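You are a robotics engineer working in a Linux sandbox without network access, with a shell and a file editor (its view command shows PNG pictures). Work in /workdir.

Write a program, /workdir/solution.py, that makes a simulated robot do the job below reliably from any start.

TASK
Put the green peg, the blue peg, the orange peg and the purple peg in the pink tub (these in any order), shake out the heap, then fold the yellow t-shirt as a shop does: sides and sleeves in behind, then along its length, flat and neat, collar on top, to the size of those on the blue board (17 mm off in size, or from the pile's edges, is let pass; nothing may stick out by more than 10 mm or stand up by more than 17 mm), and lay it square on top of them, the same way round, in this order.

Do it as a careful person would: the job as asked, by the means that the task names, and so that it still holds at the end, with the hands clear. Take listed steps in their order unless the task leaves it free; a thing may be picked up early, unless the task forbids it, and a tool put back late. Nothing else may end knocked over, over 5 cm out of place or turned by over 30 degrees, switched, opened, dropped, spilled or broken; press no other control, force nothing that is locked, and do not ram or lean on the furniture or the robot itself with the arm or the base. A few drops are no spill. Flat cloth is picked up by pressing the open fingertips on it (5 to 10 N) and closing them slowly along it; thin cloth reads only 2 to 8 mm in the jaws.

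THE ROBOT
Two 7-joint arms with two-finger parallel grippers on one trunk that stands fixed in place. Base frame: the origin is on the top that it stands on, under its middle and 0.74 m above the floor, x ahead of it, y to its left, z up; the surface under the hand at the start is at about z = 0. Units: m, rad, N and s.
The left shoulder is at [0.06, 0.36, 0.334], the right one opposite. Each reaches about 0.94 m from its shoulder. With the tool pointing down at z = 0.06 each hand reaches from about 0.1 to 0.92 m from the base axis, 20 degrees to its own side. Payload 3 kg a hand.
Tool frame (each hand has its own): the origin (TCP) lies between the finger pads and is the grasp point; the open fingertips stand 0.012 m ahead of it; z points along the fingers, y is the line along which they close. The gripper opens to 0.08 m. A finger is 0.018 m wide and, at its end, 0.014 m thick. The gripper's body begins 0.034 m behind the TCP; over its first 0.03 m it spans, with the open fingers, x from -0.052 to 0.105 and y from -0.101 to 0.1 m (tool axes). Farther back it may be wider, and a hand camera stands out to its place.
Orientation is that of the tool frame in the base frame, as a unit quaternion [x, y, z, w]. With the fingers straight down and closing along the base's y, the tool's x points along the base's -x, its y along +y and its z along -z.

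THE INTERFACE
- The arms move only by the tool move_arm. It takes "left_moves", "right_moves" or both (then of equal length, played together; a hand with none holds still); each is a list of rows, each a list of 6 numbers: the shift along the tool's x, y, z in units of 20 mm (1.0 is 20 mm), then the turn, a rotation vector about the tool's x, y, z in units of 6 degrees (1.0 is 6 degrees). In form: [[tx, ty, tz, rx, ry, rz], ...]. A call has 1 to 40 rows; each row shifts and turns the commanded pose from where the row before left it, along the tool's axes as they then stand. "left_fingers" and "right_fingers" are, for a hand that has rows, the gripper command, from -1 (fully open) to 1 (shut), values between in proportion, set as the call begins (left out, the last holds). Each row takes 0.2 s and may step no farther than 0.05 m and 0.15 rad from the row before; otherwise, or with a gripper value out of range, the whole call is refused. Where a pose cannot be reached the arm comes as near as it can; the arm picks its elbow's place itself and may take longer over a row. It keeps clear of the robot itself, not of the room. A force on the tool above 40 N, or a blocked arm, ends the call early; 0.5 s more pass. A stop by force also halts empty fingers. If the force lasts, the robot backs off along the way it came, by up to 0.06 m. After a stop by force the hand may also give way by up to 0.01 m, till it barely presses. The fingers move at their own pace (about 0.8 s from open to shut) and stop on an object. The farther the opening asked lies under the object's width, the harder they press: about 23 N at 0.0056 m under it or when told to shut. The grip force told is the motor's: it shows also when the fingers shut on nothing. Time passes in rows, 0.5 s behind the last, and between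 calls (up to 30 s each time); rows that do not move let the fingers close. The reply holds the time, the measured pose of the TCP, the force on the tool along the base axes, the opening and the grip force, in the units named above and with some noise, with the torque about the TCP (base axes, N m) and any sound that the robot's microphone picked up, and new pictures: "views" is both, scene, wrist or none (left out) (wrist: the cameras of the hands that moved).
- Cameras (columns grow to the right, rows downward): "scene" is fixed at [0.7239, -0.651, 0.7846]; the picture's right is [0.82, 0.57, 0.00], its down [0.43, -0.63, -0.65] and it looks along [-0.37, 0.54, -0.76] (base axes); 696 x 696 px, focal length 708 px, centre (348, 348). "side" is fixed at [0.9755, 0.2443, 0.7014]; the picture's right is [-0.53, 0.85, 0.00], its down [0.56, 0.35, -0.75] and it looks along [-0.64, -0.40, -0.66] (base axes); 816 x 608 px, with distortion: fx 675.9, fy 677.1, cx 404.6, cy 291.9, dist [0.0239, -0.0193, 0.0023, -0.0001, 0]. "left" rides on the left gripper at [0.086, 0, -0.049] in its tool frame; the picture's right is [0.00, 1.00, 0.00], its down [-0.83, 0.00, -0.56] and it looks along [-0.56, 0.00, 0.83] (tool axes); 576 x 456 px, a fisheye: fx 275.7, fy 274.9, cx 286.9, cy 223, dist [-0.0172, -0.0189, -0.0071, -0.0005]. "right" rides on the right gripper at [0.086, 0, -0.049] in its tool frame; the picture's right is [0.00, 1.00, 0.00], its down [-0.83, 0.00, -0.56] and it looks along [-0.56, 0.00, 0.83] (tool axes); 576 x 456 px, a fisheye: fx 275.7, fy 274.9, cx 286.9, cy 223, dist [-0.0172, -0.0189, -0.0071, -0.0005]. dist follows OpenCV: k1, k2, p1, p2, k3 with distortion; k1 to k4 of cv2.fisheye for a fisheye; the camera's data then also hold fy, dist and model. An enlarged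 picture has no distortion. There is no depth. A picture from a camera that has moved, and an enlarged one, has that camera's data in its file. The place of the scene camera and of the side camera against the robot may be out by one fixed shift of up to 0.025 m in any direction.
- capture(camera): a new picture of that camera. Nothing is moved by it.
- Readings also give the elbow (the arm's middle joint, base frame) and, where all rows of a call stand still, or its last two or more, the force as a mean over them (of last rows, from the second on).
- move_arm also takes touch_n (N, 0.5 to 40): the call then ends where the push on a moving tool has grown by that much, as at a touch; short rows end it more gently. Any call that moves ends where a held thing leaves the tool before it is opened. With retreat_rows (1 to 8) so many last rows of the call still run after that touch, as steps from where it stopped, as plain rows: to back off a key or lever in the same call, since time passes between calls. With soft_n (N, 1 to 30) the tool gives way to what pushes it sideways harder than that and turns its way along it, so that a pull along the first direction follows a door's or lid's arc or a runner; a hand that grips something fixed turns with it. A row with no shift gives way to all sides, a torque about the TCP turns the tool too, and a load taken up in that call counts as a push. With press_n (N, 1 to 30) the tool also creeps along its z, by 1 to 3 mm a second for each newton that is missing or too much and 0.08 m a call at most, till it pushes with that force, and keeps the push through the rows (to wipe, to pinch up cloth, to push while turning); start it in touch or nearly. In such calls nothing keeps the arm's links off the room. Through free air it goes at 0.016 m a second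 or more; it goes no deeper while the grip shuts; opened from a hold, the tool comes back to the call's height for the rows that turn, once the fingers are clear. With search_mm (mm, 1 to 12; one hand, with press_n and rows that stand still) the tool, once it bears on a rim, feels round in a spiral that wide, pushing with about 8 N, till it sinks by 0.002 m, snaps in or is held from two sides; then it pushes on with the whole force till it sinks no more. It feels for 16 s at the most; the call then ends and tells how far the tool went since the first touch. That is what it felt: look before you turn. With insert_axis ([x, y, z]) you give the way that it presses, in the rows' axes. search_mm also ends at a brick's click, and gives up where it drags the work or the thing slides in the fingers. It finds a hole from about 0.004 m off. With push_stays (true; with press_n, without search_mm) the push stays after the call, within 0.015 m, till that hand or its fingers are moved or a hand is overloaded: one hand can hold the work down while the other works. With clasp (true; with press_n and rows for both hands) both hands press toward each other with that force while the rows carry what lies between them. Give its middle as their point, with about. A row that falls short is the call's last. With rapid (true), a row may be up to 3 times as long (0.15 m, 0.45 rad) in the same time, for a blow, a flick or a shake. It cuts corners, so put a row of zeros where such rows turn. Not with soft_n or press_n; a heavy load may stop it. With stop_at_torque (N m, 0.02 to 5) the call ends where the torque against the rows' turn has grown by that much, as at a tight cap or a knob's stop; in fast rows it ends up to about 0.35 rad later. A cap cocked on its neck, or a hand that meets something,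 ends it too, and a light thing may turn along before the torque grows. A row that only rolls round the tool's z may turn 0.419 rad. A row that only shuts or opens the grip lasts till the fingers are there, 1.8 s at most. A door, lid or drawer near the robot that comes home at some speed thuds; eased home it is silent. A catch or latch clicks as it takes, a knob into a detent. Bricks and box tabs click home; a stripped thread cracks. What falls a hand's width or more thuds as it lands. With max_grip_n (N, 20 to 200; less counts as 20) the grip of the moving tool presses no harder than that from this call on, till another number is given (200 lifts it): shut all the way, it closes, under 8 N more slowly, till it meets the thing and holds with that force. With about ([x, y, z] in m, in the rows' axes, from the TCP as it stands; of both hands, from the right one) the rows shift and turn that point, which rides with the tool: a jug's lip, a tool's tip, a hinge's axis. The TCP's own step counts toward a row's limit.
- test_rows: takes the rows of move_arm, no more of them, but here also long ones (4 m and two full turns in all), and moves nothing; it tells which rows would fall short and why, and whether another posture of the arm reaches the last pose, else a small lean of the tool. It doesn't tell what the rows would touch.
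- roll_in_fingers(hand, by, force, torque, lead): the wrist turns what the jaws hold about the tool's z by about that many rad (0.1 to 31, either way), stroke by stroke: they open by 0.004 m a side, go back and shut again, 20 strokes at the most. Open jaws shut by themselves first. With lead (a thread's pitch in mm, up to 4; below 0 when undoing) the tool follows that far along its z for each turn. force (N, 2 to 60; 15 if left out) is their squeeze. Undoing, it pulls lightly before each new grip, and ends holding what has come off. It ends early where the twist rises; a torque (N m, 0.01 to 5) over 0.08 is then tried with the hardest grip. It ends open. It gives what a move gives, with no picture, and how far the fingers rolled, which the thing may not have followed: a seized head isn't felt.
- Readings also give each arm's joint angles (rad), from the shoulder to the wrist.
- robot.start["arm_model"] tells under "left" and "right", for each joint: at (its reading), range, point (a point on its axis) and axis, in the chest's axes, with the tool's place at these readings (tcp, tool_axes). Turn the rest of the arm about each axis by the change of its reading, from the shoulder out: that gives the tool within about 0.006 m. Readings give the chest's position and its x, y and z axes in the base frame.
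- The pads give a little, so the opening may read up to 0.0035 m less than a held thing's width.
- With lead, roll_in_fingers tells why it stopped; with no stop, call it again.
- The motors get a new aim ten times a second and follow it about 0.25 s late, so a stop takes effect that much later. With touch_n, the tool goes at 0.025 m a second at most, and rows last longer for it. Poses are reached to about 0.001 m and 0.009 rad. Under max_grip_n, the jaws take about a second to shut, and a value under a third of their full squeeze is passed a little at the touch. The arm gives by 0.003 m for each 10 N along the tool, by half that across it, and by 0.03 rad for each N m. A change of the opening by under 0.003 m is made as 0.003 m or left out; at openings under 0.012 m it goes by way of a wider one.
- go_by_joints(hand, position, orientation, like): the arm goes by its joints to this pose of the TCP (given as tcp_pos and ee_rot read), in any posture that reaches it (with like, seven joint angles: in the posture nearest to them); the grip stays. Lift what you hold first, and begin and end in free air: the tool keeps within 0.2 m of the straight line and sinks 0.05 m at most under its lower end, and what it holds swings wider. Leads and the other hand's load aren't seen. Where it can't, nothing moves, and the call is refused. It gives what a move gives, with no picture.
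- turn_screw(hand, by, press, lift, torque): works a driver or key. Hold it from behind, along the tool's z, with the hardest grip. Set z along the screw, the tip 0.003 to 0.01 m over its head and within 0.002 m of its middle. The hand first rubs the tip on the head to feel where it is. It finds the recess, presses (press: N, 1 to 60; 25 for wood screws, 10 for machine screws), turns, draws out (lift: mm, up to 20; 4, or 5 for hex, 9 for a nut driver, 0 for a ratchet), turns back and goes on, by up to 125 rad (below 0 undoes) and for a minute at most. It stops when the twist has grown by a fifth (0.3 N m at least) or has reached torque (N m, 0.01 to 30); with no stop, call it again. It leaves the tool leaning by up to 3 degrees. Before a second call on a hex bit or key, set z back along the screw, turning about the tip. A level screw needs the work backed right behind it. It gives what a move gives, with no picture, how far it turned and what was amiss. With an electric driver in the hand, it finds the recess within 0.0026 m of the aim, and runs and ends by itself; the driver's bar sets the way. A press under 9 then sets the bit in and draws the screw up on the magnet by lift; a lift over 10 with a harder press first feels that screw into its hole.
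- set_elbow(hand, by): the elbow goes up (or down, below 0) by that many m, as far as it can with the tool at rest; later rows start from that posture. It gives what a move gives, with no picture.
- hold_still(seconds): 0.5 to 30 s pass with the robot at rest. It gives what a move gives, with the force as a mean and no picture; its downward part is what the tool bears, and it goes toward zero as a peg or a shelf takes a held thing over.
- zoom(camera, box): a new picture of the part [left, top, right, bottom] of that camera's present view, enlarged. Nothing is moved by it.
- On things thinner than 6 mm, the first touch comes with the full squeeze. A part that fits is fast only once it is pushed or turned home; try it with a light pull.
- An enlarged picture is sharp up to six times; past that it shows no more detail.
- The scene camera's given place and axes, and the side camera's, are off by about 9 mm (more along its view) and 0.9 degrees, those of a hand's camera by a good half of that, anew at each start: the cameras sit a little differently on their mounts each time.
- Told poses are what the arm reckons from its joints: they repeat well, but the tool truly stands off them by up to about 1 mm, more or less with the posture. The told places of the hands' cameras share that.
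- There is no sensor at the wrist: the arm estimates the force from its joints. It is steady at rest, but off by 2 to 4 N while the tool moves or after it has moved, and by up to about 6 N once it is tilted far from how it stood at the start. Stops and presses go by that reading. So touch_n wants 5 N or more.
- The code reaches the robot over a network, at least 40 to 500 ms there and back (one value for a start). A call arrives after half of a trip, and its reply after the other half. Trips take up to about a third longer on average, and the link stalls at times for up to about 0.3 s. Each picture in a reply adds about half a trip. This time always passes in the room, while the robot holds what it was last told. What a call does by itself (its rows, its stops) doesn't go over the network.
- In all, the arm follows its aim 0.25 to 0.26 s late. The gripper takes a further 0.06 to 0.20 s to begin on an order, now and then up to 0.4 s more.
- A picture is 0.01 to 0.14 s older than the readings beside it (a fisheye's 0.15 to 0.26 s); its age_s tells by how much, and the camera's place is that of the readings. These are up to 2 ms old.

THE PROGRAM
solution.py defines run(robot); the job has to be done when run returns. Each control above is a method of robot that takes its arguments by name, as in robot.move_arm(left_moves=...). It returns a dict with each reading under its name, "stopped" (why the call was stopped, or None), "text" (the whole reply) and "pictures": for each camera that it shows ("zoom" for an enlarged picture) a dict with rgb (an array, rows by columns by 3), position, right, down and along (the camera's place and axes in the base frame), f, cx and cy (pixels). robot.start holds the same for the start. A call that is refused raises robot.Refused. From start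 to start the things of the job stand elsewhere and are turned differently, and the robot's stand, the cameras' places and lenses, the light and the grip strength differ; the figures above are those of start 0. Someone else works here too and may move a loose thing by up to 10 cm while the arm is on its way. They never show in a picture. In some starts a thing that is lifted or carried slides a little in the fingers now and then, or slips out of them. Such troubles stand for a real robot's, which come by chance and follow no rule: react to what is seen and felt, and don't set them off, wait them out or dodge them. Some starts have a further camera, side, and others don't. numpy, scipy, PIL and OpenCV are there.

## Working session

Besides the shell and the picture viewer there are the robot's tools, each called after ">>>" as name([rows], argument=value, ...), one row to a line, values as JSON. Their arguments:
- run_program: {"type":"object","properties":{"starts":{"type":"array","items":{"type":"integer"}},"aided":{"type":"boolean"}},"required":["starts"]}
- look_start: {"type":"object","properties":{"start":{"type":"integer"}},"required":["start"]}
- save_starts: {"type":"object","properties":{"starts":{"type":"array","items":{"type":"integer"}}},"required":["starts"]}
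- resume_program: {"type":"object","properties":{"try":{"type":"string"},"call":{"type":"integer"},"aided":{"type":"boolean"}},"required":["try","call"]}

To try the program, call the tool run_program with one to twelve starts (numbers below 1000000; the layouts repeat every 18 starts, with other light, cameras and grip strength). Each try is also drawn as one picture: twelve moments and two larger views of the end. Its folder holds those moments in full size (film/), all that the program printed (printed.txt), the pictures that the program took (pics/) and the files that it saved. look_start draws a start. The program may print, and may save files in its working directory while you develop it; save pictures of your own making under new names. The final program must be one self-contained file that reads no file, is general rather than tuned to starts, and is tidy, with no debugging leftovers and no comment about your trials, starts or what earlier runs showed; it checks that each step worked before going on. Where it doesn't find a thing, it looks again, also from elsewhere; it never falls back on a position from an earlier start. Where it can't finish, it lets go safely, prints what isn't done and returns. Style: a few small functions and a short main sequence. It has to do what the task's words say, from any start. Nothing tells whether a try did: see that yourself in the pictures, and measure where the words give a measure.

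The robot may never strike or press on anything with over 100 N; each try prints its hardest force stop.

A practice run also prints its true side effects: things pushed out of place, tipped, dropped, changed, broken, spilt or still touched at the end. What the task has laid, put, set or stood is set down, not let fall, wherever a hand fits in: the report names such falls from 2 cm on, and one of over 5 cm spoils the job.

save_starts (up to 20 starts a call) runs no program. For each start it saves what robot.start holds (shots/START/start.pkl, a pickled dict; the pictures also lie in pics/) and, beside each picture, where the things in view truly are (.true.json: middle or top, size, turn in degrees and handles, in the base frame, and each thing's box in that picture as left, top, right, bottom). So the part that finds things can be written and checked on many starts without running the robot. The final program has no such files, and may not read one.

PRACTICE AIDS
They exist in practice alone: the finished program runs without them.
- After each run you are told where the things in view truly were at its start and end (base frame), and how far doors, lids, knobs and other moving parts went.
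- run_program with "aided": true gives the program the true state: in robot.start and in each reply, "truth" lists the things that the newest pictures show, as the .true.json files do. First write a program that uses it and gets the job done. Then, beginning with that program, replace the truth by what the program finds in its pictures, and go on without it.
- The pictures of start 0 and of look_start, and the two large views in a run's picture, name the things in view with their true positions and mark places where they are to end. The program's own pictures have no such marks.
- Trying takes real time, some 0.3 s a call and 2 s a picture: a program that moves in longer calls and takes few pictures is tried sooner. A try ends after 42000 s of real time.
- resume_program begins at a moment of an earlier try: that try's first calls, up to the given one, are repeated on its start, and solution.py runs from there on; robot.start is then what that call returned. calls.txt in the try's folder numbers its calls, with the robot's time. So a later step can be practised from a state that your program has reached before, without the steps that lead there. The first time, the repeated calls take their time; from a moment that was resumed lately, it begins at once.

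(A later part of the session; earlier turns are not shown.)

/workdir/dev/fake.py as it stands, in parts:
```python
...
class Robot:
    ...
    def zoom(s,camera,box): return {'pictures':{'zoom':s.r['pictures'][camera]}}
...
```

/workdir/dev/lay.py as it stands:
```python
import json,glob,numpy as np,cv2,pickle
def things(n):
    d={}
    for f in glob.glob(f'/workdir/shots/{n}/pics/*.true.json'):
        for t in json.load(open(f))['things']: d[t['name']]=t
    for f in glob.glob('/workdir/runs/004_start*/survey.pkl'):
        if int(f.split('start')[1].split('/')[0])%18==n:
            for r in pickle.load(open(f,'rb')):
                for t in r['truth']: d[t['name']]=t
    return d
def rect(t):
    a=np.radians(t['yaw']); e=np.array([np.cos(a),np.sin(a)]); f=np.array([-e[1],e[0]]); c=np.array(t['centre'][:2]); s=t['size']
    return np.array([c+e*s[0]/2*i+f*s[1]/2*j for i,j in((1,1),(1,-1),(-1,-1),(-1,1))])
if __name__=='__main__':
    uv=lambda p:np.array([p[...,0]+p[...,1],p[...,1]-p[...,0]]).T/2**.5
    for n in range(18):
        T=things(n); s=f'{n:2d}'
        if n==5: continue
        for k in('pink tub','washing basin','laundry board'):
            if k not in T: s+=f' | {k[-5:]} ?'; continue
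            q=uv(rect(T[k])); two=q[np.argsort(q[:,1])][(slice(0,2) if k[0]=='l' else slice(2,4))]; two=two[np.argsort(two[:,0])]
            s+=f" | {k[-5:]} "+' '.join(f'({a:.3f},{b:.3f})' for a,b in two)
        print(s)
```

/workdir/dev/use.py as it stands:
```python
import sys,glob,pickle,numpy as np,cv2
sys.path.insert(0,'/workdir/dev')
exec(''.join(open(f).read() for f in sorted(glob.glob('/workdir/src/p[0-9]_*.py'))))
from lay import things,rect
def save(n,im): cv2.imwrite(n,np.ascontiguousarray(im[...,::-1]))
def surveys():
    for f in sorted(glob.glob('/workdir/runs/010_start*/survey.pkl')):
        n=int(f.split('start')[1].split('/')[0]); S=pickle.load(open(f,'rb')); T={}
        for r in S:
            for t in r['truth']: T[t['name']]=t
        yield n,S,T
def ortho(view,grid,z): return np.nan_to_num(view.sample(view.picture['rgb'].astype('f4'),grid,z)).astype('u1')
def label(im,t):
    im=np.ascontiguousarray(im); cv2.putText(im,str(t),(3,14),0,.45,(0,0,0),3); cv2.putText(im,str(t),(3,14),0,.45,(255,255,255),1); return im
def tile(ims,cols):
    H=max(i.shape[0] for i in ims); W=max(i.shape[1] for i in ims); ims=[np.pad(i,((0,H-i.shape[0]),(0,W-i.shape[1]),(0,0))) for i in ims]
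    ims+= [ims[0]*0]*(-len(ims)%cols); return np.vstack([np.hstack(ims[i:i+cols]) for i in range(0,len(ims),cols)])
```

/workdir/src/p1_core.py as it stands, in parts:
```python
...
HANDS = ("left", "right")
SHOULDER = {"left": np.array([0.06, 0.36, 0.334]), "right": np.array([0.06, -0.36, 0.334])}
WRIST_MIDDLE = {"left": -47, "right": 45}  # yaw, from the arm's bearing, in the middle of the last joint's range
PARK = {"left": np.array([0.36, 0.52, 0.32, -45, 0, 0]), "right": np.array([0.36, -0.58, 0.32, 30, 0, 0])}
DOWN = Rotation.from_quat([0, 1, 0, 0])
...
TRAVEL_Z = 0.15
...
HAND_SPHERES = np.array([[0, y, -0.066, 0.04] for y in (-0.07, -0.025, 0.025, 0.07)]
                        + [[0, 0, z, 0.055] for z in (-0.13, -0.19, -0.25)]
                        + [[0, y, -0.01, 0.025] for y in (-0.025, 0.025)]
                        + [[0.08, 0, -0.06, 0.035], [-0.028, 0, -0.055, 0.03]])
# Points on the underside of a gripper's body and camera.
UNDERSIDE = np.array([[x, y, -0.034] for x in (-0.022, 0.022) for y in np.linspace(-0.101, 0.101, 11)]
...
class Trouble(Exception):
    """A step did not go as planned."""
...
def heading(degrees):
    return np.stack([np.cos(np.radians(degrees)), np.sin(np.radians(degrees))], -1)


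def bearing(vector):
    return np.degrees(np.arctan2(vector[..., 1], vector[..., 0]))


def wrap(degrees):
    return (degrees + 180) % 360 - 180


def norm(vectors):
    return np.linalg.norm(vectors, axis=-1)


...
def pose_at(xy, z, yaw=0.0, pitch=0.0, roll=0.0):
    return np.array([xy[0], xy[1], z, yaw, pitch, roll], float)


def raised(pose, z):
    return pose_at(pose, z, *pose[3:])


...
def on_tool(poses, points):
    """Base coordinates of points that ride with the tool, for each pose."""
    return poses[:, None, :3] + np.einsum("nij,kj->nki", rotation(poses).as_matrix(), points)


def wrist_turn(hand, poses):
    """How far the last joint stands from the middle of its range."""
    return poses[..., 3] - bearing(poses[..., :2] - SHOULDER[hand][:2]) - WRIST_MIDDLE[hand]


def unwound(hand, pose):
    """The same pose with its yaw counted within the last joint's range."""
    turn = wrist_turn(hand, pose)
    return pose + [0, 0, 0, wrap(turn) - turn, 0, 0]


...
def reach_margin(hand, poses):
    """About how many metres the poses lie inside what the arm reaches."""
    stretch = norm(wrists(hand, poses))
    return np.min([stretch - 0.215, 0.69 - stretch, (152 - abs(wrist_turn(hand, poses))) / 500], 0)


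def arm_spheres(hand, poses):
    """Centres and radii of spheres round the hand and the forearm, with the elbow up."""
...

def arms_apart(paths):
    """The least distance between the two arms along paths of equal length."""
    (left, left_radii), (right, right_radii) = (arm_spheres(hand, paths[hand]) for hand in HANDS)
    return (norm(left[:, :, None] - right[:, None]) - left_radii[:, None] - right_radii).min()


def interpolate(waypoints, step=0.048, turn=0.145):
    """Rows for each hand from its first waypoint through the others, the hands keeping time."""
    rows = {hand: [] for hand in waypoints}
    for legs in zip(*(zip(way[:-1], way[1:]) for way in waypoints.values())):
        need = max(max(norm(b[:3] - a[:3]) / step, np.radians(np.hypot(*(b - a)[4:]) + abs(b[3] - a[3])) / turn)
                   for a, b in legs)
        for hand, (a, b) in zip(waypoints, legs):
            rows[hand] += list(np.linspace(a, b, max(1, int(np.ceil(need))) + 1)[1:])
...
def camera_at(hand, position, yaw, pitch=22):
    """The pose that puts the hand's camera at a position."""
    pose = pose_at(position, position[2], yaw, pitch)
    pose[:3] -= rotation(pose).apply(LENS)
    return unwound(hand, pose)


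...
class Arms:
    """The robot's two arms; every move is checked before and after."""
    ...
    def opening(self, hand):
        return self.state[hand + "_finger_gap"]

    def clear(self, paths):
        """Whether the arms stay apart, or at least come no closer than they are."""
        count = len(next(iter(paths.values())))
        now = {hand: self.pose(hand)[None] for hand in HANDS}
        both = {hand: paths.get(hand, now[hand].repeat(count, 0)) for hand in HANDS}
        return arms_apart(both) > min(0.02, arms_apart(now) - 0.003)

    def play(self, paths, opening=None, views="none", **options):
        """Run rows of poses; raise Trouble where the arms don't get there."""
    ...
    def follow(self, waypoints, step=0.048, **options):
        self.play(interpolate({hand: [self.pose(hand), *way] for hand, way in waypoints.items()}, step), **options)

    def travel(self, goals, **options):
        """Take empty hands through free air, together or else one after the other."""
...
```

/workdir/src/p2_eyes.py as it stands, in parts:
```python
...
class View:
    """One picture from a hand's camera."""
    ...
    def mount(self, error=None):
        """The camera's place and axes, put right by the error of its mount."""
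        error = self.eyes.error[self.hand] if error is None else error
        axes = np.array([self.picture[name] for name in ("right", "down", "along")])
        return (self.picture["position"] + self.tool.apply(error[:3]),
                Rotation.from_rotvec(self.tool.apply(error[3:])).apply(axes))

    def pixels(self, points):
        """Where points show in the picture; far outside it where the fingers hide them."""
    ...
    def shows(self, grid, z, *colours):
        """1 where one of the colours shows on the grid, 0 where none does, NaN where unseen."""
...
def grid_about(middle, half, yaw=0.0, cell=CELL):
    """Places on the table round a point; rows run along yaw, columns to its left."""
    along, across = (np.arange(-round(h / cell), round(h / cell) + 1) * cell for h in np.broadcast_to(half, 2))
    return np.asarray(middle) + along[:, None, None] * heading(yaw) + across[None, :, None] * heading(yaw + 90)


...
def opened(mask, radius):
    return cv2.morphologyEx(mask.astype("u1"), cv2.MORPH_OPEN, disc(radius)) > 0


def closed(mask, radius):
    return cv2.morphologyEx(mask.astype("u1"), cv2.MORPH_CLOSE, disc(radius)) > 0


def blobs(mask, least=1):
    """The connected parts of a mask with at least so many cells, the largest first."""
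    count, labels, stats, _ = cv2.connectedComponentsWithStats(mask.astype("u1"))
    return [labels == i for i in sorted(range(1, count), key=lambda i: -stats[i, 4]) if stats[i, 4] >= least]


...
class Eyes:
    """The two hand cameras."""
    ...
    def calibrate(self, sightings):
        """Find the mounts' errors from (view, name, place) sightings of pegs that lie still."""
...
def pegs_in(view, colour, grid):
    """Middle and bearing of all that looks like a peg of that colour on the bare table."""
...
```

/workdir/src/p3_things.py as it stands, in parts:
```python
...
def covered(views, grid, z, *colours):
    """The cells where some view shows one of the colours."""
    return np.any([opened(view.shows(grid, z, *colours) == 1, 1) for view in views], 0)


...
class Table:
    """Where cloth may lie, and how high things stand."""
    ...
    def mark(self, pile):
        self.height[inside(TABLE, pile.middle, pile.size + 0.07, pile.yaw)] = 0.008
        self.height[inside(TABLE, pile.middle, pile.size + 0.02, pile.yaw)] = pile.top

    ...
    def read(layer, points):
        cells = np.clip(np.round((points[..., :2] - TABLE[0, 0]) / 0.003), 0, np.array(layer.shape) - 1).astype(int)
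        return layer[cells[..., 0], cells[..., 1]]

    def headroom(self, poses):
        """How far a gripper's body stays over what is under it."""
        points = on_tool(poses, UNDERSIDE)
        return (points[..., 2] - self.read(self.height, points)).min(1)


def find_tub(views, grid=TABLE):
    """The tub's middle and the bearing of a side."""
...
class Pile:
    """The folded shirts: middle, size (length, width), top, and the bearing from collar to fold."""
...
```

View /workdir/dev/v/a.jpg

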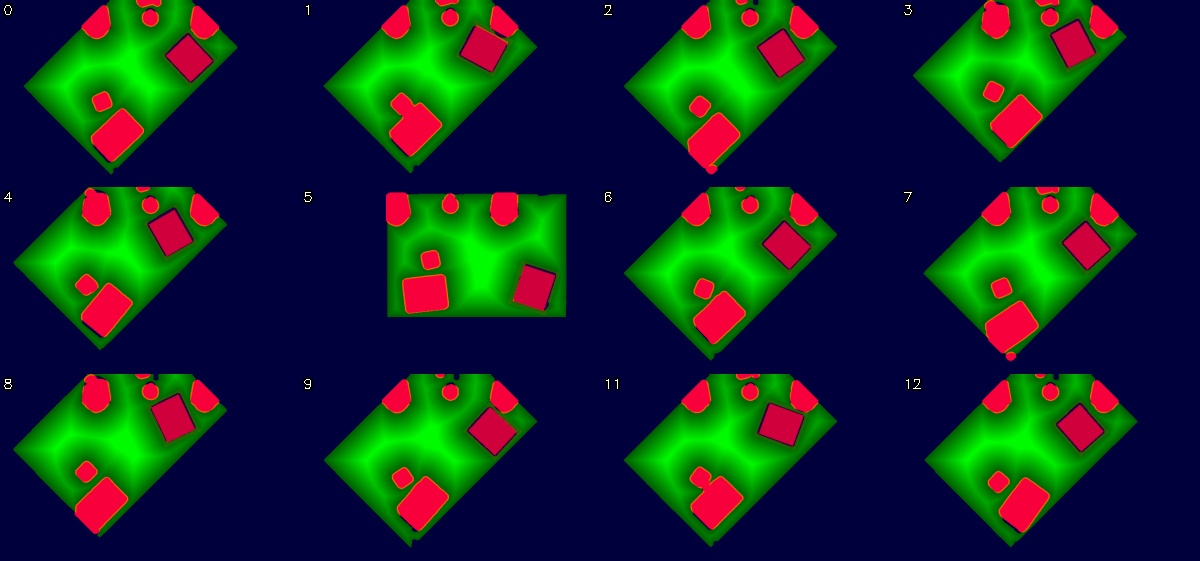

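```bash
cd /workdir
python3 - <<'E'
s=open('src/p1_core.py').read()
s=s.replace('''PARK = {"left": np.array([0.36, 0.52, 0.32, -45, 0, 0]), "right": np.array([0.36, -0.58, 0.32, 30, 0, 0])}''','''PARK = {"left": np.array([0.3, 0.66, 0.32, 0, 0, 0]), "right": np.array([0.38, -0.58, 0.32, 15, 0, 0])}''')
s=s.replace('''def arms_apart(paths):
    """The least distance between the two arms along paths of equal length."""
    (left, left_radii), (right, right_radii) = (arm_spheres(hand, paths[hand]) for hand in HANDS)
    return (norm(left[:, :, None] - right[:, None]) - left_radii[:, None] - right_radii).min()
''','''def arms_apart(paths):
    """The distance between the two arms at each step of paths of equal length."""
    (left, left_radii), (right, right_radii) = (arm_spheres(hand, paths[hand]) for hand in HANDS)
    return (norm(left[:, :, None] - right[:, None]) - left_radii[:, None] - right_radii).min((1, 2))


def body_margin(poses):
    """The distance of a gripper from the mast and from the arms' bases."""
    centres = on_tool(poses, HAND_SPHERES[:, :3])[:, :, None]
    offsets = centres - np.concatenate([np.broadcast_to(POSTS[:, :2], centres.shape[:2] + (3, 2)),
                                        np.minimum(centres[..., 2:], POSTS[:, 2:3])], -1)
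    return (norm(offsets) - POSTS[:, 3] - HAND_SPHERES[:, 3:]).min((1, 2))
''')
s=s.replace('''# Points on the underside''','''POSTS = np.array([[0, 0, 0.9, 0.06], [0.06, 0.36, 0.36, 0.11], [0.06, -0.36, 0.36, 0.11]])  # x, y, height, radius
# Points on the underside''')
s=s.replace("return arms_apart(both) > min(0.02, arms_apart(now) - 0.003)","return arms_apart(both).min() > min(0.015, arms_apart(now)[0] - 0.003)")
open('src/p1_core.py','w').write(s)
E
cat > src/p4_work.py <<'E'


# ---------------------------------------------------------------- the workplace

TILTS = np.array([[0, 0, 0, 0, pitch, roll] for pitch in range(-35, 36, 5) for roll in range(-40, 41, 10)], float)
SURVEY = [{"left": ((0.36, 0.22, 0.70), 0, 18), "right": ((0.36, -0.30, 0.70), 0, 18)},
          {"left": ((0.42, 0.52, 0.50), 20, 22), "right": ((0.46, 0.00, 0.36), 30, 15)},
          {"left": ((0.46, 0.02, 0.36), -30, 15), "right": ((0.33, -0.46, 0.45), -20, 22)},
          {"left": ((0.62, 0.12, 0.42), -180, 20), "right": ((0.46, -0.50, 0.42), 90, 18)},
          {"left": ((0.44, 0.40, 0.45), -90, 12), "right": ((0.66, -0.16, 0.42), 180, 20)}]


def tilted(table, ways, upright):
    """Tilt each waypoint as little as lets the arms reach it and keep clear; also gives what margin is missing.

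    The waypoints numbered in upright keep their roll, so that both fingertips meet the table."""
    ways, worst = {hand: np.array(way) for hand, way in ways.items()}, 0.0
    last = dict.fromkeys(ways, 0.0)
    for i in range(len(next(iter(ways.values())))):
        tilts = TILTS[TILTS[:, 5] == 0] if i in upright else TILTS
        poses, lack, effort = {}, {}, {}
        for hand, way in ways.items():
            options = way[i] + tilts
            missing = np.min([reach_margin(hand, options), table.headroom(options) - 0.003, body_margin(options)], 0).clip(None, 0)
            cost = 2e-5 * (norm(tilts) + 0.5 * norm(tilts - last[hand]))
            best = np.argsort(cost - missing)[:40]
            poses[hand], lack[hand], effort[hand] = options[best], missing[best], cost[best]
        picks = dict(zip(ways, np.indices([len(p) for p in poses.values()]).reshape(len(ways), -1)))
        missing = sum(lack[hand][picks[hand]] for hand in ways)
        if len(ways) == 2:
            missing = missing + (arms_apart({hand: poses[hand][picks[hand]] for hand in ways}) - 0.028).clip(None, 0)
        best = np.argmin(sum(effort[hand][picks[hand]] for hand in ways) - missing)
        worst = min(worst, missing[best])
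        for hand, way in ways.items():
            last[hand] = poses[hand][picks[hand][best]] - way[i]
            way[i] += last[hand]
    return ways, -worst


def fitted(table, ways, upright=()):
    """The best way round for each hand, and the tilts, for waypoints that fix only the line of closing."""
    plans = []
    for flips in itertools.product((0, 1), repeat=len(ways)):
        turned = {}
        for (hand, way), flip in zip(ways.items(), flips):
            way = np.array(way) * ([1, 1, 1, 1, -1, -1] if flip else 1) + [0, 0, 0, 180 * flip, 0, 0]
            way[:, 3] -= 360 * np.round(wrist_turn(hand, way).mean() / 360)
            turned[hand] = way
        plan, lack = tilted(table, turned, upright)
        strain = sum(norm(plan[hand] - turned[hand]).mean() + 0.03 * abs(wrist_turn(hand, plan[hand])).max() for hand in ways)
        plans.append((lack + 1e-4 * strain, plan))
    return min(plans, key=lambda entry: entry[0])[::-1]


class Work:
    """The arms, the cameras, and what is known of the table."""

    def __init__(self, robot):
        self.robot, self.arms, self.eyes, self.table = robot, Arms(robot), Eyes(), None

    def survey(self, stations):
        """Pictures from both hands at each station."""
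        views = []
        for station in stations:
            self.arms.travel({hand: camera_at(hand, *place) for hand, place in station.items()}, opening=0.08, views="wrist")
            views += [self.eyes.view(self.arms.state, hand) for hand in HANDS]
        return views

    def go(self, goals, **options):
        """Take these hands to their goals, and the other one out of the way."""
        self.arms.travel({**PARK, **goals}, **options)

    def look(self, middle, half=0.28, z=0.5):
        """An enlarged picture from over a place."""
        hand = min(HANDS, key=lambda hand: abs(norm(middle - SHOULDER[hand][:2]) - 0.45))
        out = bearing(middle - SHOULDER[hand][:2])
        poses = np.array([camera_at(hand, np.r_[middle + 0.03 * heading(out + turn), z], out + turn)
                          for turn in (0, -30, 30, -60, 60, -90, 90)])
        pose = poses[np.argmax(np.minimum(reach_margin(hand, poses), body_margin(poses)).clip(None, 0.02))]
        self.go({hand: pose}, views="wrist")
        view = self.eyes.view(self.arms.state, hand)
        rim = view.pixels(np.c_[middle + half * heading(np.arange(0, 360, 15)), np.zeros(24)])
        rim = rim[rim[:, 0] > 0]
        box = [*np.floor(rim.min(0)).astype(int).tolist(), *np.ceil(rim.max(0)).astype(int).tolist()]
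        return View(self.eyes, hand, self.robot.zoom(camera=hand, box=box)["pictures"]["zoom"], view.tool)

    def plan(self, ways, upright=()):
        ways, lack = fitted(self.table, ways, upright)
        if lack > 0.02:
            raise Trouble("there is no room for the hands")
        return ways
E
cat > src/p5_pegs.py <<'E'


# ---------------------------------------------------------------- the pegs

PEGS = ("green", "blue", "orange", "purple")


def sightings_of(views, colour):
    """The sightings (view, middle, bearing) of a peg at the place that most views agree on."""
    found = [(view, *peg) for view in views for peg in pegs_in(view, colour, TABLE)]
    groups = [[other for other in found if norm(other[1] - one[1]) < 0.03] for one in reversed(found)]
    return max(groups, key=len, default=[])


def peg_ways(work, peg, tub, slot):
    """For the hand that does it best: over the peg, at it, up, over the tub, and in it."""
    (middle, along), (centre, side) = peg, tub
    across = side + 45 + 90 * (slot // 2)
    place, plans = centre + heading(across) * (0.018, -0.018)[slot % 2], []
    for hand, turn in itertools.product(HANDS, (0, -180)):
        yaw = along + (across - 90 - along) % 180 + turn
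        way = [pose_at(middle, z, along) for z in (0.09, 0.018, 0.12)] + [pose_at(place, z, yaw) for z in (0.18, (0.03, 0.042)[slot // 2])]
        plan, lack = fitted(work.table, {hand: way}, upright=(0, 1, 4))
        plans.append((lack + 1e-5 * abs(yaw - along), hand, plan[hand]))
    return min(plans, key=lambda entry: entry[0])[1:]


def put_peg(work, colour, peg, tub, slot):
    """Move one peg into the tub; gives where the tub was seen."""
    arms = work.arms
    for _ in range(3):
        hand, way = peg_ways(work, peg, tub, slot)
        if norm(arms.pose(hand)[:3] - way[0][:3]) < 0.01:
            break
        work.go({hand: way[0]}, opening=0.04, views="wrist")
        found = pegs_in(work.eyes.view(arms.state, hand), colour, grid_about(peg[0], 0.17))
        if not found:
            raise Trouble(f"the {colour} peg has gone from its place")
        peg = found[0]
    arms.follow({hand: [way[0], raised(way[1], 0.045), raised(way[1], 0.025), way[1]]})
    arms.follow({hand: [way[1]]}, opening=0)
    if not 0.012 < arms.opening(hand) < 0.024:
        raise Trouble(f"the {colour} peg isn't in the fingers")
    arms.follow({hand: [way[2], way[3], way[3]]}, views="wrist")
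    seen = find_tub([work.eyes.view(arms.state, hand)], grid_about(tub[0], 0.2))
    if seen is None:
        raise Trouble("the tub has gone from its place")
    way[3:, :2] += seen[0] - tub[0]
    way[3:, 3] += wrap(4 * (seen[1] - tub[1])) / 4
    arms.follow({hand: [raised(way[4], 0.11), raised(way[4], 0.06), way[4] + [0, 0, 0.008, 0, 0, 0], way[4]]})
    arms.follow({hand: [way[4]]}, opening=arms.opening(hand) + 0.008)
    arms.follow({hand: [raised(way[4], TRAVEL_Z)]})
    return seen[0], tub[1] + wrap(4 * (seen[1] - tub[1])) / 4


def put_pegs_away(work):
    """Put the pegs in the tub; gives the last views of the table."""
    views = work.survey(SURVEY)
    seen = {colour: sightings_of(views, colour) for colour in PEGS}
    work.eyes.calibrate([(view, colour, middle) for colour in PEGS for view, middle, _ in seen[colour]])
    work.table, tub = Table(views), find_tub(views)
    for slot, colour in enumerate(PEGS):
        tub = put_peg(work, colour, min(sightings_of(views, colour), key=lambda s: norm(s[0].mount()[0][:2] - s[1]))[1:], tub, slot)
    return work.survey(SURVEY[2::-1])
E
cat > src/p6_cloth.py <<'E'


# ---------------------------------------------------------------- handling cloth

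BODY, LENGTH, ARMS_SPAN = 0.312, 0.41, 0.39  # a t-shirt's rough measures, to plan room for it
PINCH_Z = 0.0135
K = dict(gap=0.04, along=False, lean=0, sweep_z=0.02, hem_bite=0.035, side_z=0.0135)


def cloth_in(view, grid, z=0.004):
    """The yellow shirt on a grid, its print included."""
    found = blobs(opened(view.shows(grid, z, "yellow") == 1, 1), 1500)
    if not found:
        raise Trouble("the shirt isn't in sight")
    return ndimage.binary_fill_holes(closed(found[0], 3))


class Outline:
    """The shirt's outline, measured along an axis from collar to hem and across it to the left."""

    def __init__(self, view, middle, yaw, z=0.004):
        self.view, self.z, self.yaw = view, z, yaw
        grid = grid_about(middle, 0.32, yaw)
        self.points = grid[cloth_in(view, grid, z)]
        self.middle = self.points.mean(0)
        self.turn_to(yaw)

    def turn_to(self, yaw):
        self.yaw, self.axes = yaw, heading(np.array([yaw, yaw + 90]))
        self.along, self.across = self.axes @ self.points.T

    def place(self, along, across):
        return np.array([along, across]) @ self.axes

    def ends(self, across, width=0.012):
        """Where the cloth begins and ends along the axis, on a line beside it."""
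        band = self.along[abs(self.across - across) < width / 2]
        if len(band) == 0:
            raise Trouble("the shirt isn't where it was laid")
        return np.array([band.min(), band.max()])

    def sides(self, first, last):
        """Stations along the axis, and the right and left edges there."""
        stations = np.arange(first, last, 0.01)
        bands = [self.across[abs(self.along - station) < 0.003] for station in stations]
        if min(map(len, bands)) == 0:
            raise Trouble("the shirt isn't where it was laid")
        return stations, np.array([[band.min(), band.max()] for band in bands])

    def square_up(self, near, far, weights=(0.5, 0.5)):
        """Turn the axis along the side edges between two distances from the hem; gives the edges."""
        for turn in (True, True, False):
            hem = np.percentile(self.along, 99)
            stations, edges = self.sides(hem - far, hem - near)
            if turn:
                self.turn_to(self.yaw + np.degrees(np.arctan(np.polyfit(stations, edges @ weights, 1)[0])))
        return np.median(edges, 0)

    def tip(self, yaw, radius=0.035):
        """The middle of the cloth round its farthest point in a direction."""
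        farthest = self.points[np.argmax(self.points @ heading(yaw))]
        return self.points[norm(self.points - farthest) < radius].mean(0)


def holds_cloth(arms, hand):
    return 0.0015 < arms.opening(hand) < 0.03


def check_hold(arms, hands):
    if not all(holds_cloth(arms, hand) for hand in hands):
        raise Trouble("the cloth isn't in the fingers")


def pinch(work, ways, gap):
    """Pinch the cloth at each way's first waypoint; gives the rest of the ways, fitted to the room."""
    arms = work.arms
    ways = work.plan({hand: [raised(way[0], 0.12), *way] for hand, way in ways.items()}, upright=(1,))
    work.go({hand: way[0] for hand, way in ways.items()}, opening=gap)
    for way in ways.values():
        way[1, 2] += 0.012 * (np.cos(np.radians(way[1, 4])) - 1) + 0.009 * abs(np.sin(np.radians(way[1, 4])))
    arms.follow({hand: [way[1] + [0, 0, rise, 0, 0, 0] for rise in (0.07, 0.028, 0.01, 0.003, 0)] for hand, way in ways.items()})
    arms.follow({hand: [way[1]] for hand, way in ways.items()}, opening=0, max_grip_n=25)
    check_hold(arms, ways)
    return {hand: way[2:] for hand, way in ways.items()}


def part(ways, first, last=None):
    return {hand: way[first:last] for hand, way in ways.items()}


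def lay_down(arms, ways, opening=0.016):
    """Follow the ways to the third last waypoint, open there, and stroke the held edge flat on the way out."""
    arms.follow(part(ways, 0, -2), step=0.04)
    check_hold(arms, ways)
    arms.follow(part(ways, -3, -2), opening=opening)
    arms.play(interpolate({hand: [arms.pose(hand), way[-2]] for hand, way in ways.items()}, 0.012))
    arms.follow({hand: [way[-2] + [0, 0, 0.03, 0, 0, 0], way[-1]] for hand, way in ways.items()})


def laying(end, travel, drop, yaw, floor=0.0, lean=0.0, z=0.02):
    """Waypoints that lay cloth which hangs by drop so that the fingers finish at end, stroke it, and rise."""
    off = np.radians(travel - yaw)
    tilt = lean * np.array([np.cos(off), -np.sin(off)])
    way = [pose_at(end - heading(travel) * (h - z), floor + h, yaw) for h in np.linspace(drop, 0.06, 3 if drop > 0.2 else 2)]
    beyond = end + 0.045 * heading(travel)
    return way + [pose_at(end, floor + z, yaw, *tilt), pose_at(beyond, floor + z, yaw, *tilt), pose_at(beyond, floor + 0.12, yaw)]


def near(yaw, other):
    """The same line of closing, counted nearest to another."""
    return other + wrap(2 * (yaw - other)) / 2


def shake(arms, yaw):
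    """Flick what hangs between the hands to and fro."""
    offsets = [np.r_[out * heading(yaw), up, 0, 0, 0] for out, up in
               ((0.055, 0.045), (-0.045, 0), (0.055, 0.045), (-0.045, 0), (0.035, 0.04), (0, 0), (0, 0), (0, 0))]
    arms.play({hand: arms.pose(hand) + offsets for hand in HANDS}, rapid=True)
    check_hold(arms, HANDS)


# ---------------------------------------------------------------- shaking out

SIDES = {"left": 1, "right": -1}
SHIRT = np.array([[along, side * across] for side in (1, -1) for along, across in
                  [(0, 0), (0, 0.08), (0, 0.156), (-0.06, 0.156), (-0.12, 0.156), (-0.18, 0.156), (-0.25, 0.2),
                   (-0.31, 0.21), (-0.36, 0.13), (-0.41, 0.04), (-0.15, 0.06), (-0.3, 0.08)]])
STANCES = [((-0.44, 0.14, 0.5), (-0.44, -0.14, 0.5)), ((0, 0.14, 0.02), (0, -0.14, 0.02)),
           ((0, 0.095, 0.02), (-0.37, 0.095, 0.02)), ((0, -0.095, 0.02), (-0.37, -0.095, 0.02))]


def choose_site(table):
    """The hem's middle and the axis of the place with the most room for the flat shirt, in reach of both hands."""
    hems, best = TABLE[::3, ::3][table.room[::3, ::3] > 0.01], []
    for yaw in range(-10, 91, 5):
        axes = heading(np.array([yaw, yaw + 90]))
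        score = table.read(table.room, hems[:, None] + SHIRT @ axes).min(1).clip(None, 0.06)
        top = np.argsort(-score)[:400]
        for stance in STANCES:
            poses = {hand: np.c_[hems[top] + place[:2] @ axes, np.tile([place[2], 0, 0, 0], (len(top), 1))]
                     for hand, place in zip(HANDS, np.array(stance))}
            for hand, pose in poses.items():
                pose[:, 3] = bearing(pose[:, :2] - SHOULDER[hand][:2]) + WRIST_MIDDLE[hand]
                score[top] = np.min([score[top], reach_margin(hand, pose) + 0.03, norm(pose[:, :2]) - 0.15], 0)
            score[top] = np.minimum(score[top], arms_apart(poses) + 0.03)
        best.append((score[top].max(), yaw, hems[top[score[top].argmax()]]))
    return max(best, key=lambda entry: entry[0])[:0:-1]


def pull_out(work, heap):
    """Draw the heap's end toward the left hand; gives where the heap's middle and its long axis then lie."""
    yaw = bearing(np.linalg.eigh(np.cov(heap.points.T))[1][:, 1])
    yaw = near(yaw, bearing(SHOULDER["left"][:2] - heap.middle))
    tip = heap.tip(yaw)
    ends = grid_about(tip, 0.3, cell=0.01).reshape(-1, 2)
    ends = ends[(abs(norm(ends - tip) - 0.24) < 0.02) & (norm(ends - heap.tip(yaw + 180)) > 0.35)]
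    score = [work.table.read(work.table.room, tip + (ends - tip) * share) - 0.05 for share in (0.5, 0.75, 1)]
    for hand in HANDS:
        out = norm(ends - SHOULDER[hand][:2])
        score += [0.76 - out, out - 0.27]
    end = ends[np.argmax(np.min(score, 0))]
    drawn = yaw + wrap(bearing(end - heap.middle) - yaw)
    way = [pose_at(tip, PINCH_Z, yaw), pose_at(tip, 0.06, yaw), pose_at((tip + end) / 2, 0.12, (yaw + drawn) / 2),
           pose_at(end - 0.03 * heading(drawn), 0.06, drawn), pose_at(end, 0.024, drawn),
           pose_at(end + 0.03 * heading(drawn), 0.024, drawn), pose_at(end + 0.03 * heading(drawn), 0.12, drawn)]
    hand = min(HANDS, key=lambda hand: fitted(work.table, {hand: way}, (0,))[1])
    lay_down(work.arms, pinch(work, {hand: way}, 0.05), 0.04)
    return (end + heap.tip(yaw + 180)) / 2, bearing(end - heap.tip(yaw + 180))


def spread(work, drawn, hem, yaw):
    """Lift the shirt by its two ends, stretch it, shake it, and lay it down toward the robot."""
    arms, ways, across = work.arms, {}, heading(yaw + 90)
    for hand, side in SIDES.items():
        tip = drawn.tip(drawn.yaw + 90 - 90 * side)
        start = yaw + 90 + wrap(drawn.yaw - yaw - 90)
        line = hem + side * across * ARMS_SPAN / 2
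        held = line - side * across * 0.03 - 0.1 * heading(yaw)
        ways[hand] = [pose_at(tip, PINCH_Z, start), pose_at(tip, 0.2, start), pose_at(0.7 * tip + 0.3 * held, 0.45, 0.7 * start + 0.3 * (yaw + 90)),
                      pose_at(held, 0.46, yaw + 90), *laying(line - 0.31 * heading(yaw), yaw + 180, 0.37, yaw + 90, z=0.04)]
        ways[hand][-2][:2] = ways[hand][-1][:2] = ways[hand][-3][:2]
    ways = pinch(work, ways, 0.05)
    arms.follow(part(ways, 0, 3))
    check_hold(arms, HANDS)
    arms.follow({hand: [way[2] + np.r_[SIDES[hand] * 0.08 * across, 0, 0, 0, 0]] for hand, way in ways.items()}, step=0.01, touch_n=5)
    span = (arms.pose("left") - arms.pose("right"))[:2] @ across - 0.015
    for hand, way in ways.items():
        way[2:, :2] += np.outer(SIDES[hand] * span / 2 - (way[2:, :2] - hem) @ across, across)
    arms.follow(part(ways, 2, 3))
    shake(arms, yaw)
    lay_down(arms, part(ways, 3), 0.06)


def lay_flat(work, shirt, hem, yaw):
    """Lift the shirt by its hem's corners, shake it, and lay it out with the collar toward the robot."""
    arms, ways, grips = work.arms, {}, {}
    edges = shirt.square_up(0.02, 0.14)
    for hand, side in SIDES.items():
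        across = edges[(side + 1) // 2] - side * 0.014
        grips[hand] = shirt.place(shirt.ends(across - side * 0.008)[1] - K["hem_bite"] + 0.0225, across)
    span = norm(grips["left"] - grips["right"]) - 0.003
    for hand, side in SIDES.items():
        end = hem + side * heading(yaw + 90) * span / 2 - K["hem_bite"] * heading(yaw)
        ways[hand] = [pose_at(grips[hand], PINCH_Z, shirt.yaw + 90), pose_at(grips[hand] - 0.12 * shirt.axes[0], 0.25, shirt.yaw + 90),
                      pose_at(end - 0.22 * heading(yaw), 0.5, yaw + 90), *laying(end, yaw, 0.47, yaw + 90, lean=K["lean"], z=K["sweep_z"])]
    ways = pinch(work, ways, 0.045)
    arms.follow(part(ways, 0, 2))
    shake(arms, yaw)
    lay_down(arms, part(ways, 2))


# ---------------------------------------------------------------- folding

def fold_under(work, grips, outward, drop, yaw, gap, z, pinch_z=PINCH_Z, lag=None):
    """Lift the cloth on a line, so that what lies beyond it hangs, and lay it back with that part underneath."""
    ways = {}
    for hand, grip in grips.items():
        way = laying(grip - (gap / 2 - 0.003 if lag is None else lag) * heading(outward), outward, drop, yaw, lean=K["lean"], z=z)
        ways[hand] = [pose_at(grip, pinch_z, yaw), pose_at(grip - 0.015 * heading(outward), 0.06, yaw), *way]
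    lay_down(work.arms, pinch(work, ways, gap))


def fold_side(work, shirt, across, side):
    """Fold what lies beyond a line along the shirt in behind."""
    shoulder, hem = shirt.ends(across)
    grips = {"left": shirt.place(hem - 0.014, across), "right": shirt.place(shoulder + 0.02, across)}
    fold_under(work, grips, shirt.yaw + 90 * side, 0.16, shirt.yaw + 90 * K["along"], K["gap"], K["sweep_z"] + 0.003, K["side_z"], 0.005 if K["along"] else None)


def fold_length(work, strip, length):
    """Fold what lies more than a length from the collar in behind."""
    line = np.percentile(strip.along, 0.1) + length
    edges = np.median(strip.sides(line - 0.02, line + 0.02)[1], 0)
    grips = {"left": strip.place(line, edges[1] - 0.014), "right": strip.place(line, edges[0] + 0.014)}
    fold_under(work, grips, strip.yaw, strip.along.max() - line + 0.03, strip.yaw + 90, 0.045, K["sweep_z"] + 0.012, PINCH_Z + 0.002)


def stack(work, packet, pile):
    """Lift the folded shirt by the middle of its fold and lay it on the pile."""
    across = np.median(packet.sides(*np.percentile(packet.along, [30, 90]))[1].mean(1))
    collar, fold = np.percentile(packet.along, 0.1), packet.ends(across)[1]
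    grip, yaw = packet.place(fold - 0.012, across), packet.yaw + wrap(pile.yaw - packet.yaw) + 90
    end = pile.middle + ((fold - collar) / 2 - 0.03) * heading(pile.yaw)
    way = [pose_at(grip, PINCH_Z + 0.006, packet.yaw + 90), pose_at(grip - 0.03 * packet.axes[0], 0.1, packet.yaw + 90),
           pose_at(grip - 0.16 * packet.axes[0], 0.33, packet.yaw + 90), pose_at(end - 0.2 * heading(pile.yaw), 0.33, yaw),
           *laying(end, pile.yaw, fold - collar + 0.01, yaw, pile.top, K["lean"], K["sweep_z"] + 0.012)]
    hand = min(HANDS, key=lambda hand: fitted(work.table, {hand: way}, (0,))[1])
    lay_down(work.arms, pinch(work, {hand: way}, 0.055), 0.025)


def do_shirt(work, views):
    work.table = Table(views)
    pile = Pile(views)
    work.table.mark(pile)
    hem, yaw = choose_site(work.table)
    middle = TABLE[blobs(covered(views, TABLE, 0.02, "yellow"))[0]].mean(0)
    middle, line = pull_out(work, Outline(work.look(middle, 0.2, 0.45), middle, 0))
    spread(work, Outline(work.look(middle), middle, line), hem, yaw)
    middle = hem - 0.2 * heading(yaw)
    lay_flat(work, Outline(work.look(middle), middle, yaw), hem, yaw)
    shirt = Outline(work.look(middle), middle, yaw)
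    fold_side(work, shirt, shirt.square_up(0.03, 0.2).mean() + 0.092, 1)
    shirt = Outline(work.look(middle), middle, shirt.yaw)
    fold_side(work, shirt, shirt.square_up(0.03, 0.33, (0, 1))[1] - 0.184, -1)
    strip = Outline(work.look(middle), middle, shirt.yaw)
    strip.square_up(0.03, 0.33)
    fold_length(work, strip, 0.222)
    packet = Outline(work.look(middle), middle, strip.yaw, 0.01)
    packet.square_up(0.02, 0.17)
    pile = Pile(views + [work.look(pile.middle, 0.2, 0.42)])
    stack(work, packet, pile)
    work.look(pile.middle, 0.2, 0.42)


def run(robot):
    work = Work(robot)
    do_shirt(work, put_pegs_away(work))
E
cat > dev/t_site.py <<'E'
from use import *
import time
uv=lambda p:np.round([(p[0]+p[1])/2**.5,(p[1]-p[0])/2**.5],3)
ims=[]; out={}
for n,S,T in surveys():
    eyes=Eyes(); V=[eyes.view(r,h) for r in S for h in HANDS]; G={c:grid_about(T[c+' peg']['centre'][:2],0.08) for c in PEGS}
    eyes.calibrate([(v,c,p[0]) for v in V for c in G for p in pegs_in(v,c,G[c])])
    tb=Table(V); p=Pile(V); tb.mark(p); t0=time.time(); hem,yaw=choose_site(tb); pts=hem+SHIRT@heading(np.array([yaw,yaw+90]))
    print(n%18,uv(hem),yaw,'room %.3f'%tb.read(tb.room,pts).min(),'%.1fs'%(time.time()-t0)); out[n%18]=(tb.room,tb.height,p.__dict__)
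    im=np.dstack([tb.height*4000,(tb.room>0)*(90+np.clip(tb.room,0,0.2)*800),(tb.room<=0)*60]).astype('u1')
    for q in pts: cv2.circle(im,tuple(((q-TABLE[0,0])/0.003)[::-1].round().astype(int).tolist()),3,(255,255,0),-1)
    ims.append(label(cv2.resize(im,None,fx=.55,fy=.55,interpolation=cv2.INTER_AREA),n%18))
save('v/a.jpg',tile(ims,4))
E
cd dev; python3 t_site.py
```

```text
0 [ 0.436 -0.322] 45 room 0.034 1.6s
1 [ 0.436 -0.296] 50 room 0.032 1.6s
2 [ 0.443 -0.354] 45 room 0.040 1.0s
3 [ 0.411 -0.322] 45 room 0.015 1.5s
4 [ 0.411 -0.373] 40 room 0.017 1.6s
5 [ 0.595 -0.303] -5 room 0.062 1.6s
6 [ 0.424 -0.322] 45 room 0.030 1.4s
7 [ 0.424 -0.322] 45 room 0.030 1.5s
8 [ 0.424 -0.334] 45 room 0.027 1.6s
9 [ 0.468 -0.29 ] 50 room 0.039 1.6s
11 [ 0.43  -0.341] 45 room 0.031 1.5s
12 [ 0.43  -0.315] 50 room 0.019 1.6s
```

View /workdir/dev/v/a.jpg

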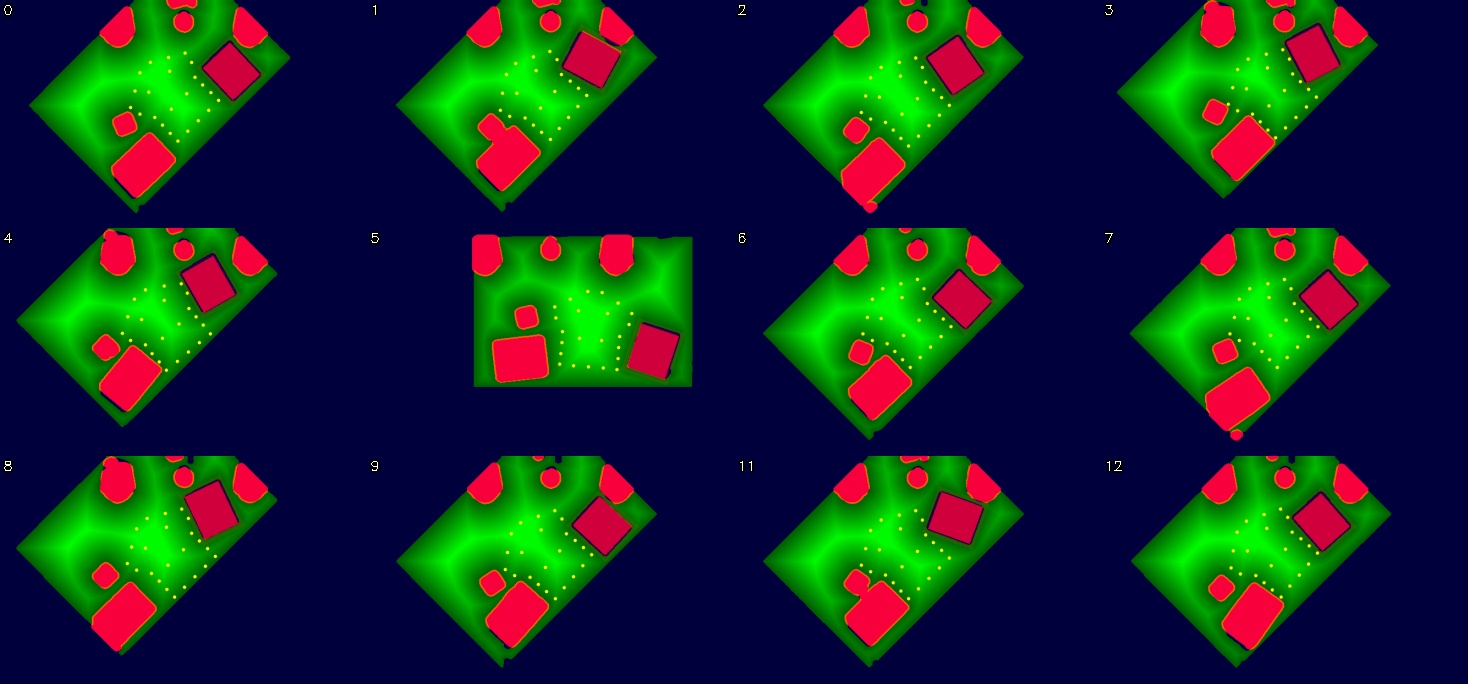

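```bash
cd /workdir; cat > dev/synth.py <<'E'

# ---- dev: synthetic outlines for dry runs
def synth_patch(state):
    def poly(P,origin,yaw):
        P=np.array(P); g=grid_about([0,0],0.5,0); m=np.zeros(g.shape[:2],'u1')
        cv2.fillPoly(m,[((P-g[0,0])/CELL)[:,::-1].round().astype('i4')],1); return origin+g[m>0]@heading(np.array([yaw,yaw+90]))
    sym=lambda H:H+[(a,-c) for a,c in H[::-1]]
    half=[(0,.156),(-.24,.156),(-.25,.21),(-.32,.21),(-.36,.13),(-.41,.05)]; cut=[(0,.092),(-.38,.092),(-.41,.05)]
    real=Outline.__init__; cs=choose_site; po=pull_out
    def site(t): state['site']=cs(t); return state['site']
    def pull(w,h): state['heap']=h; state['drawn']=po(w,h); return state['drawn']
    globals().update(choose_site=site,pull_out=pull,check_hold=lambda *a:None)
    def init(s,view,middle,yaw,z=0.004):
        k=state['k']=state.get('k',-1)+1; hem,ax=state['site']
        if k==0: return real(s,view,middle,yaw,z)
        if k==1:
            m,l=state['drawn']; far=state['heap'].tip(l+180); L=norm(m-far)+0.015
            s.points=poly([(L,.02),(L,-.02),(0,-.1),(-L,-.03),(-L,.03),(0,.1)],m,l)
        else: s.points=poly([sym([(0,.156),(-.25,.156),(-.27,.2),(-.3,.2)]),sym(half),cut+[(a,-c) for a,c in half[::-1]],sym(cut),sym([(-.188,.092)]+cut[1:])][k-2],hem,ax)
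        s.view=view; s.middle=s.points.mean(0); s.turn_to(yaw)
    Outline.__init__=init
E
cat > dev/dry.py <<'E'
import use
from use import *
exec(open('synth.py').read(),use.__dict__)
class Robot:
    class Refused(Exception): pass
    def __init__(s,start): s.start=s.r=dict(start); s.n=0; s.t=0
    def move_arm(s,**k):
        s.n+=1; r=s.r=dict(s.r); m=3 if k.get('rapid') else 1
        L=[len(k[h+'_moves']) for h in HANDS if h+'_moves' in k]; assert len(set(L))==1 and 1<=L[0]<=40,L
        for h in HANDS:
            p,R=np.array(r[h+'_tcp_pos']),Rotation.from_quat(r[h+'_ee_rot']); bad=None
            for i,row in enumerate(k.get(h+'_moves',[])[:(5 if 'touch_n' in k else 40)]):
                t,w=np.array(row[:3])*0.02,np.radians(np.array(row[3:])*6)
                assert norm(t)<=0.05*m and norm(w)<=0.15*m,('step',s.n,h,i,t,w)
                p=p+R.apply(t); R=R*Rotation.from_rotvec(w); q=unwound(h,np.r_[p,(R*DOWN.inv()).as_euler('ZYX',degrees=True)])[None]
                mm=[reach_margin(h,q)[0]+0.012,body_margin(q)[0]+0.015,s.work.table.headroom(q)[0]+0.002]
                if min(mm)<0 and (bad is None or min(mm)<bad[0]): bad=(round(min(mm),3),int(np.argmin(mm)),i,q[0].round(2).tolist())
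            if bad: print('   !!',s.n,sys._getframe(3).f_code.co_name,sys._getframe(4).f_code.co_name,h,bad)
            r[h+'_tcp_pos']=p; r[h+'_ee_rot']=R.as_quat()
            if h+'_fingers' in k: r[h+'_finger_gap']=max(0.004,0.04*(1-k[h+'_fingers']))
        s.t+=0.2*L[0]+0.8; return r
    def zoom(s,**k): return {'pictures':{'zoom':s.r['pictures']['left']}}
only=[int(a) for a in sys.argv[1:] if a.isdigit()]; verbose='v' in sys.argv
for a in sys.argv[1:]:
    if '=' in a: K[a.split('=')[0]]=eval(a.split('=')[1])
keep={k:use.__dict__[k] for k in('choose_site','pull_out')}; init=Outline.__init__; look=Work.look; plan=Work.plan
for n,S,T in surveys():
    if only and n%18 not in only: continue
    use.__dict__.update(keep); Outline.__init__=init; use.synth_patch({})
    rb=Robot(S[-1]); w=rb.work=Work(rb); V=[w.eyes.view(r,h) for r in S for h in HANDS]
    def lk(s,middle,*a):
        look(s,middle,*a); g=grid_about(middle,0.15,0,0.01); return min(V,key=lambda v:np.isnan(v.shows(g,0,'table')).mean()*5+norm(v.mount()[0][:2]-middle))
    def pl(s,ways,upright=()):
        W,lack=fitted(s.table,ways,upright); name=sys._getframe(2).f_code.co_name
        if verbose or lack>0.002: print('  ',name,'lack %.3f'%lack,{h:[tuple(q[3:].round().astype(int).tolist()) for q in W[h]] for h in W} if verbose else '')
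        return W
    Work.look=lk; Work.plan=pl; w.table=Table(V); tub=find_tub(V)
    print(n%18,[(lambda r:(r[0][0],r[1][1,4].round(),r[1][4,4].round()))(peg_ways(w,sightings_of(V,c)[0][1:],tub,i)) for i,c in enumerate(PEGS)] if 'p' in sys.argv else '')
    try: do_shirt(w,V)
    except Trouble as e:
        import traceback; print('   TROUBLE',e,[f.name for f in traceback.extract_tb(e.__traceback__)])
    print('   calls',rb.n,'time %.0f'%rb.t)
E
cd dev; timeout 570 python3 dry.py 0 3 4 5 11 p 2>&1 | sed 's/np.float64//g'
```

```text
0 [('r', (0.0), (0.0)), ('r', (0.0), (0.0)), ('r', (0.0), (0.0)), ('r', (0.0), (0.0))]
   !! 16 spread do_shirt right ((-0.023), 0, 0, [0.69, -0.04, 0.5, 140.0, 0.0, 0.0])
   calls 64 time 168
3 [('r', (0.0), (0.0)), ('r', (0.0), (0.0)), ('r', (0.0), (0.0)), ('r', (0.0), (0.0))]
   !! 33 pinch fold_under right ((-0.004), 0, 1, [0.19, -0.13, 0.08, 45.0, 5.0, 0.0])
   fold_under lack 0.013 
   !! 41 pinch fold_under left ((-0.003), 2, 7, [0.57, -0.01, 0.02, 45.0, 30.0, 0.0])
   !! 41 pinch fold_under right ((-0.006), 0, 3, [0.32, -0.26, 0.08, 45.0, 0.0, 0.0])
   !! 42 pinch fold_under left ((-0.003), 2, 0, [0.57, -0.01, 0.02, 45.0, 30.0, -0.0])
   !! 60 lay_down stack right ((-0.024), 1, 16, [0.11, 0.04, 0.33, 121.32, 11.67, 15.56])
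   calls 64 time 169
4 [('r', (0.0), (0.0)), ('r', (0.0), (0.0)), ('r', (0.0), (0.0)), ('r', (0.0), (0.0))]
   !! 33 pinch fold_under right ((-0.015), 0, 1, [0.22, -0.14, 0.08, 45.0, 0.0, 0.0])
   !! 38 lay_down fold_under right ((-0.0), 0, 0, [0.2, -0.12, 0.05, 45.0, 0.0, 0.0])
   !! 60 lay_down stack right ((-0.004), 1, 17, [0.1, 0.04, 0.33, 121.58, 22.22, 26.67])
   calls 64 time 166
5 [('r', (0.0), (0.0)), ('l', (0.0), (0.0)), ('l', (0.0), (0.0)), ('r', (0.0), (0.0))]
   !! 11 pinch spread right ((-0.001), 0, 2, [0.25, -0.25, 0.09, 81.94, 21.25, 5.0])
   !! 13 spread do_shirt right ((-0.003), 0, 1, [0.25, -0.25, 0.11, 81.94, 25.0, -0.0])
   calls 66 time 183
11 [('r', (10.0), (0.0)), ('r', (0.0), (0.0)), ('r', (0.0), (0.0)), ('r', (0.0), (0.0))]
   !! 33 pinch fold_under right ((-0.001), 0, 0, [0.22, -0.12, 0.08, 45.0, -0.0, 0.0])
   fold_under lack 0.018 
   !! 41 pinch fold_under left ((-0.013), 2, 4, [0.6, -0.0, 0.01, -135.0, 0.0, 0.0])
   !! 42 pinch fold_under left ((-0.012), 2, 0, [0.6, -0.0, 0.01, -135.0, 0.0, 0.0])
   calls 64 time 170
```

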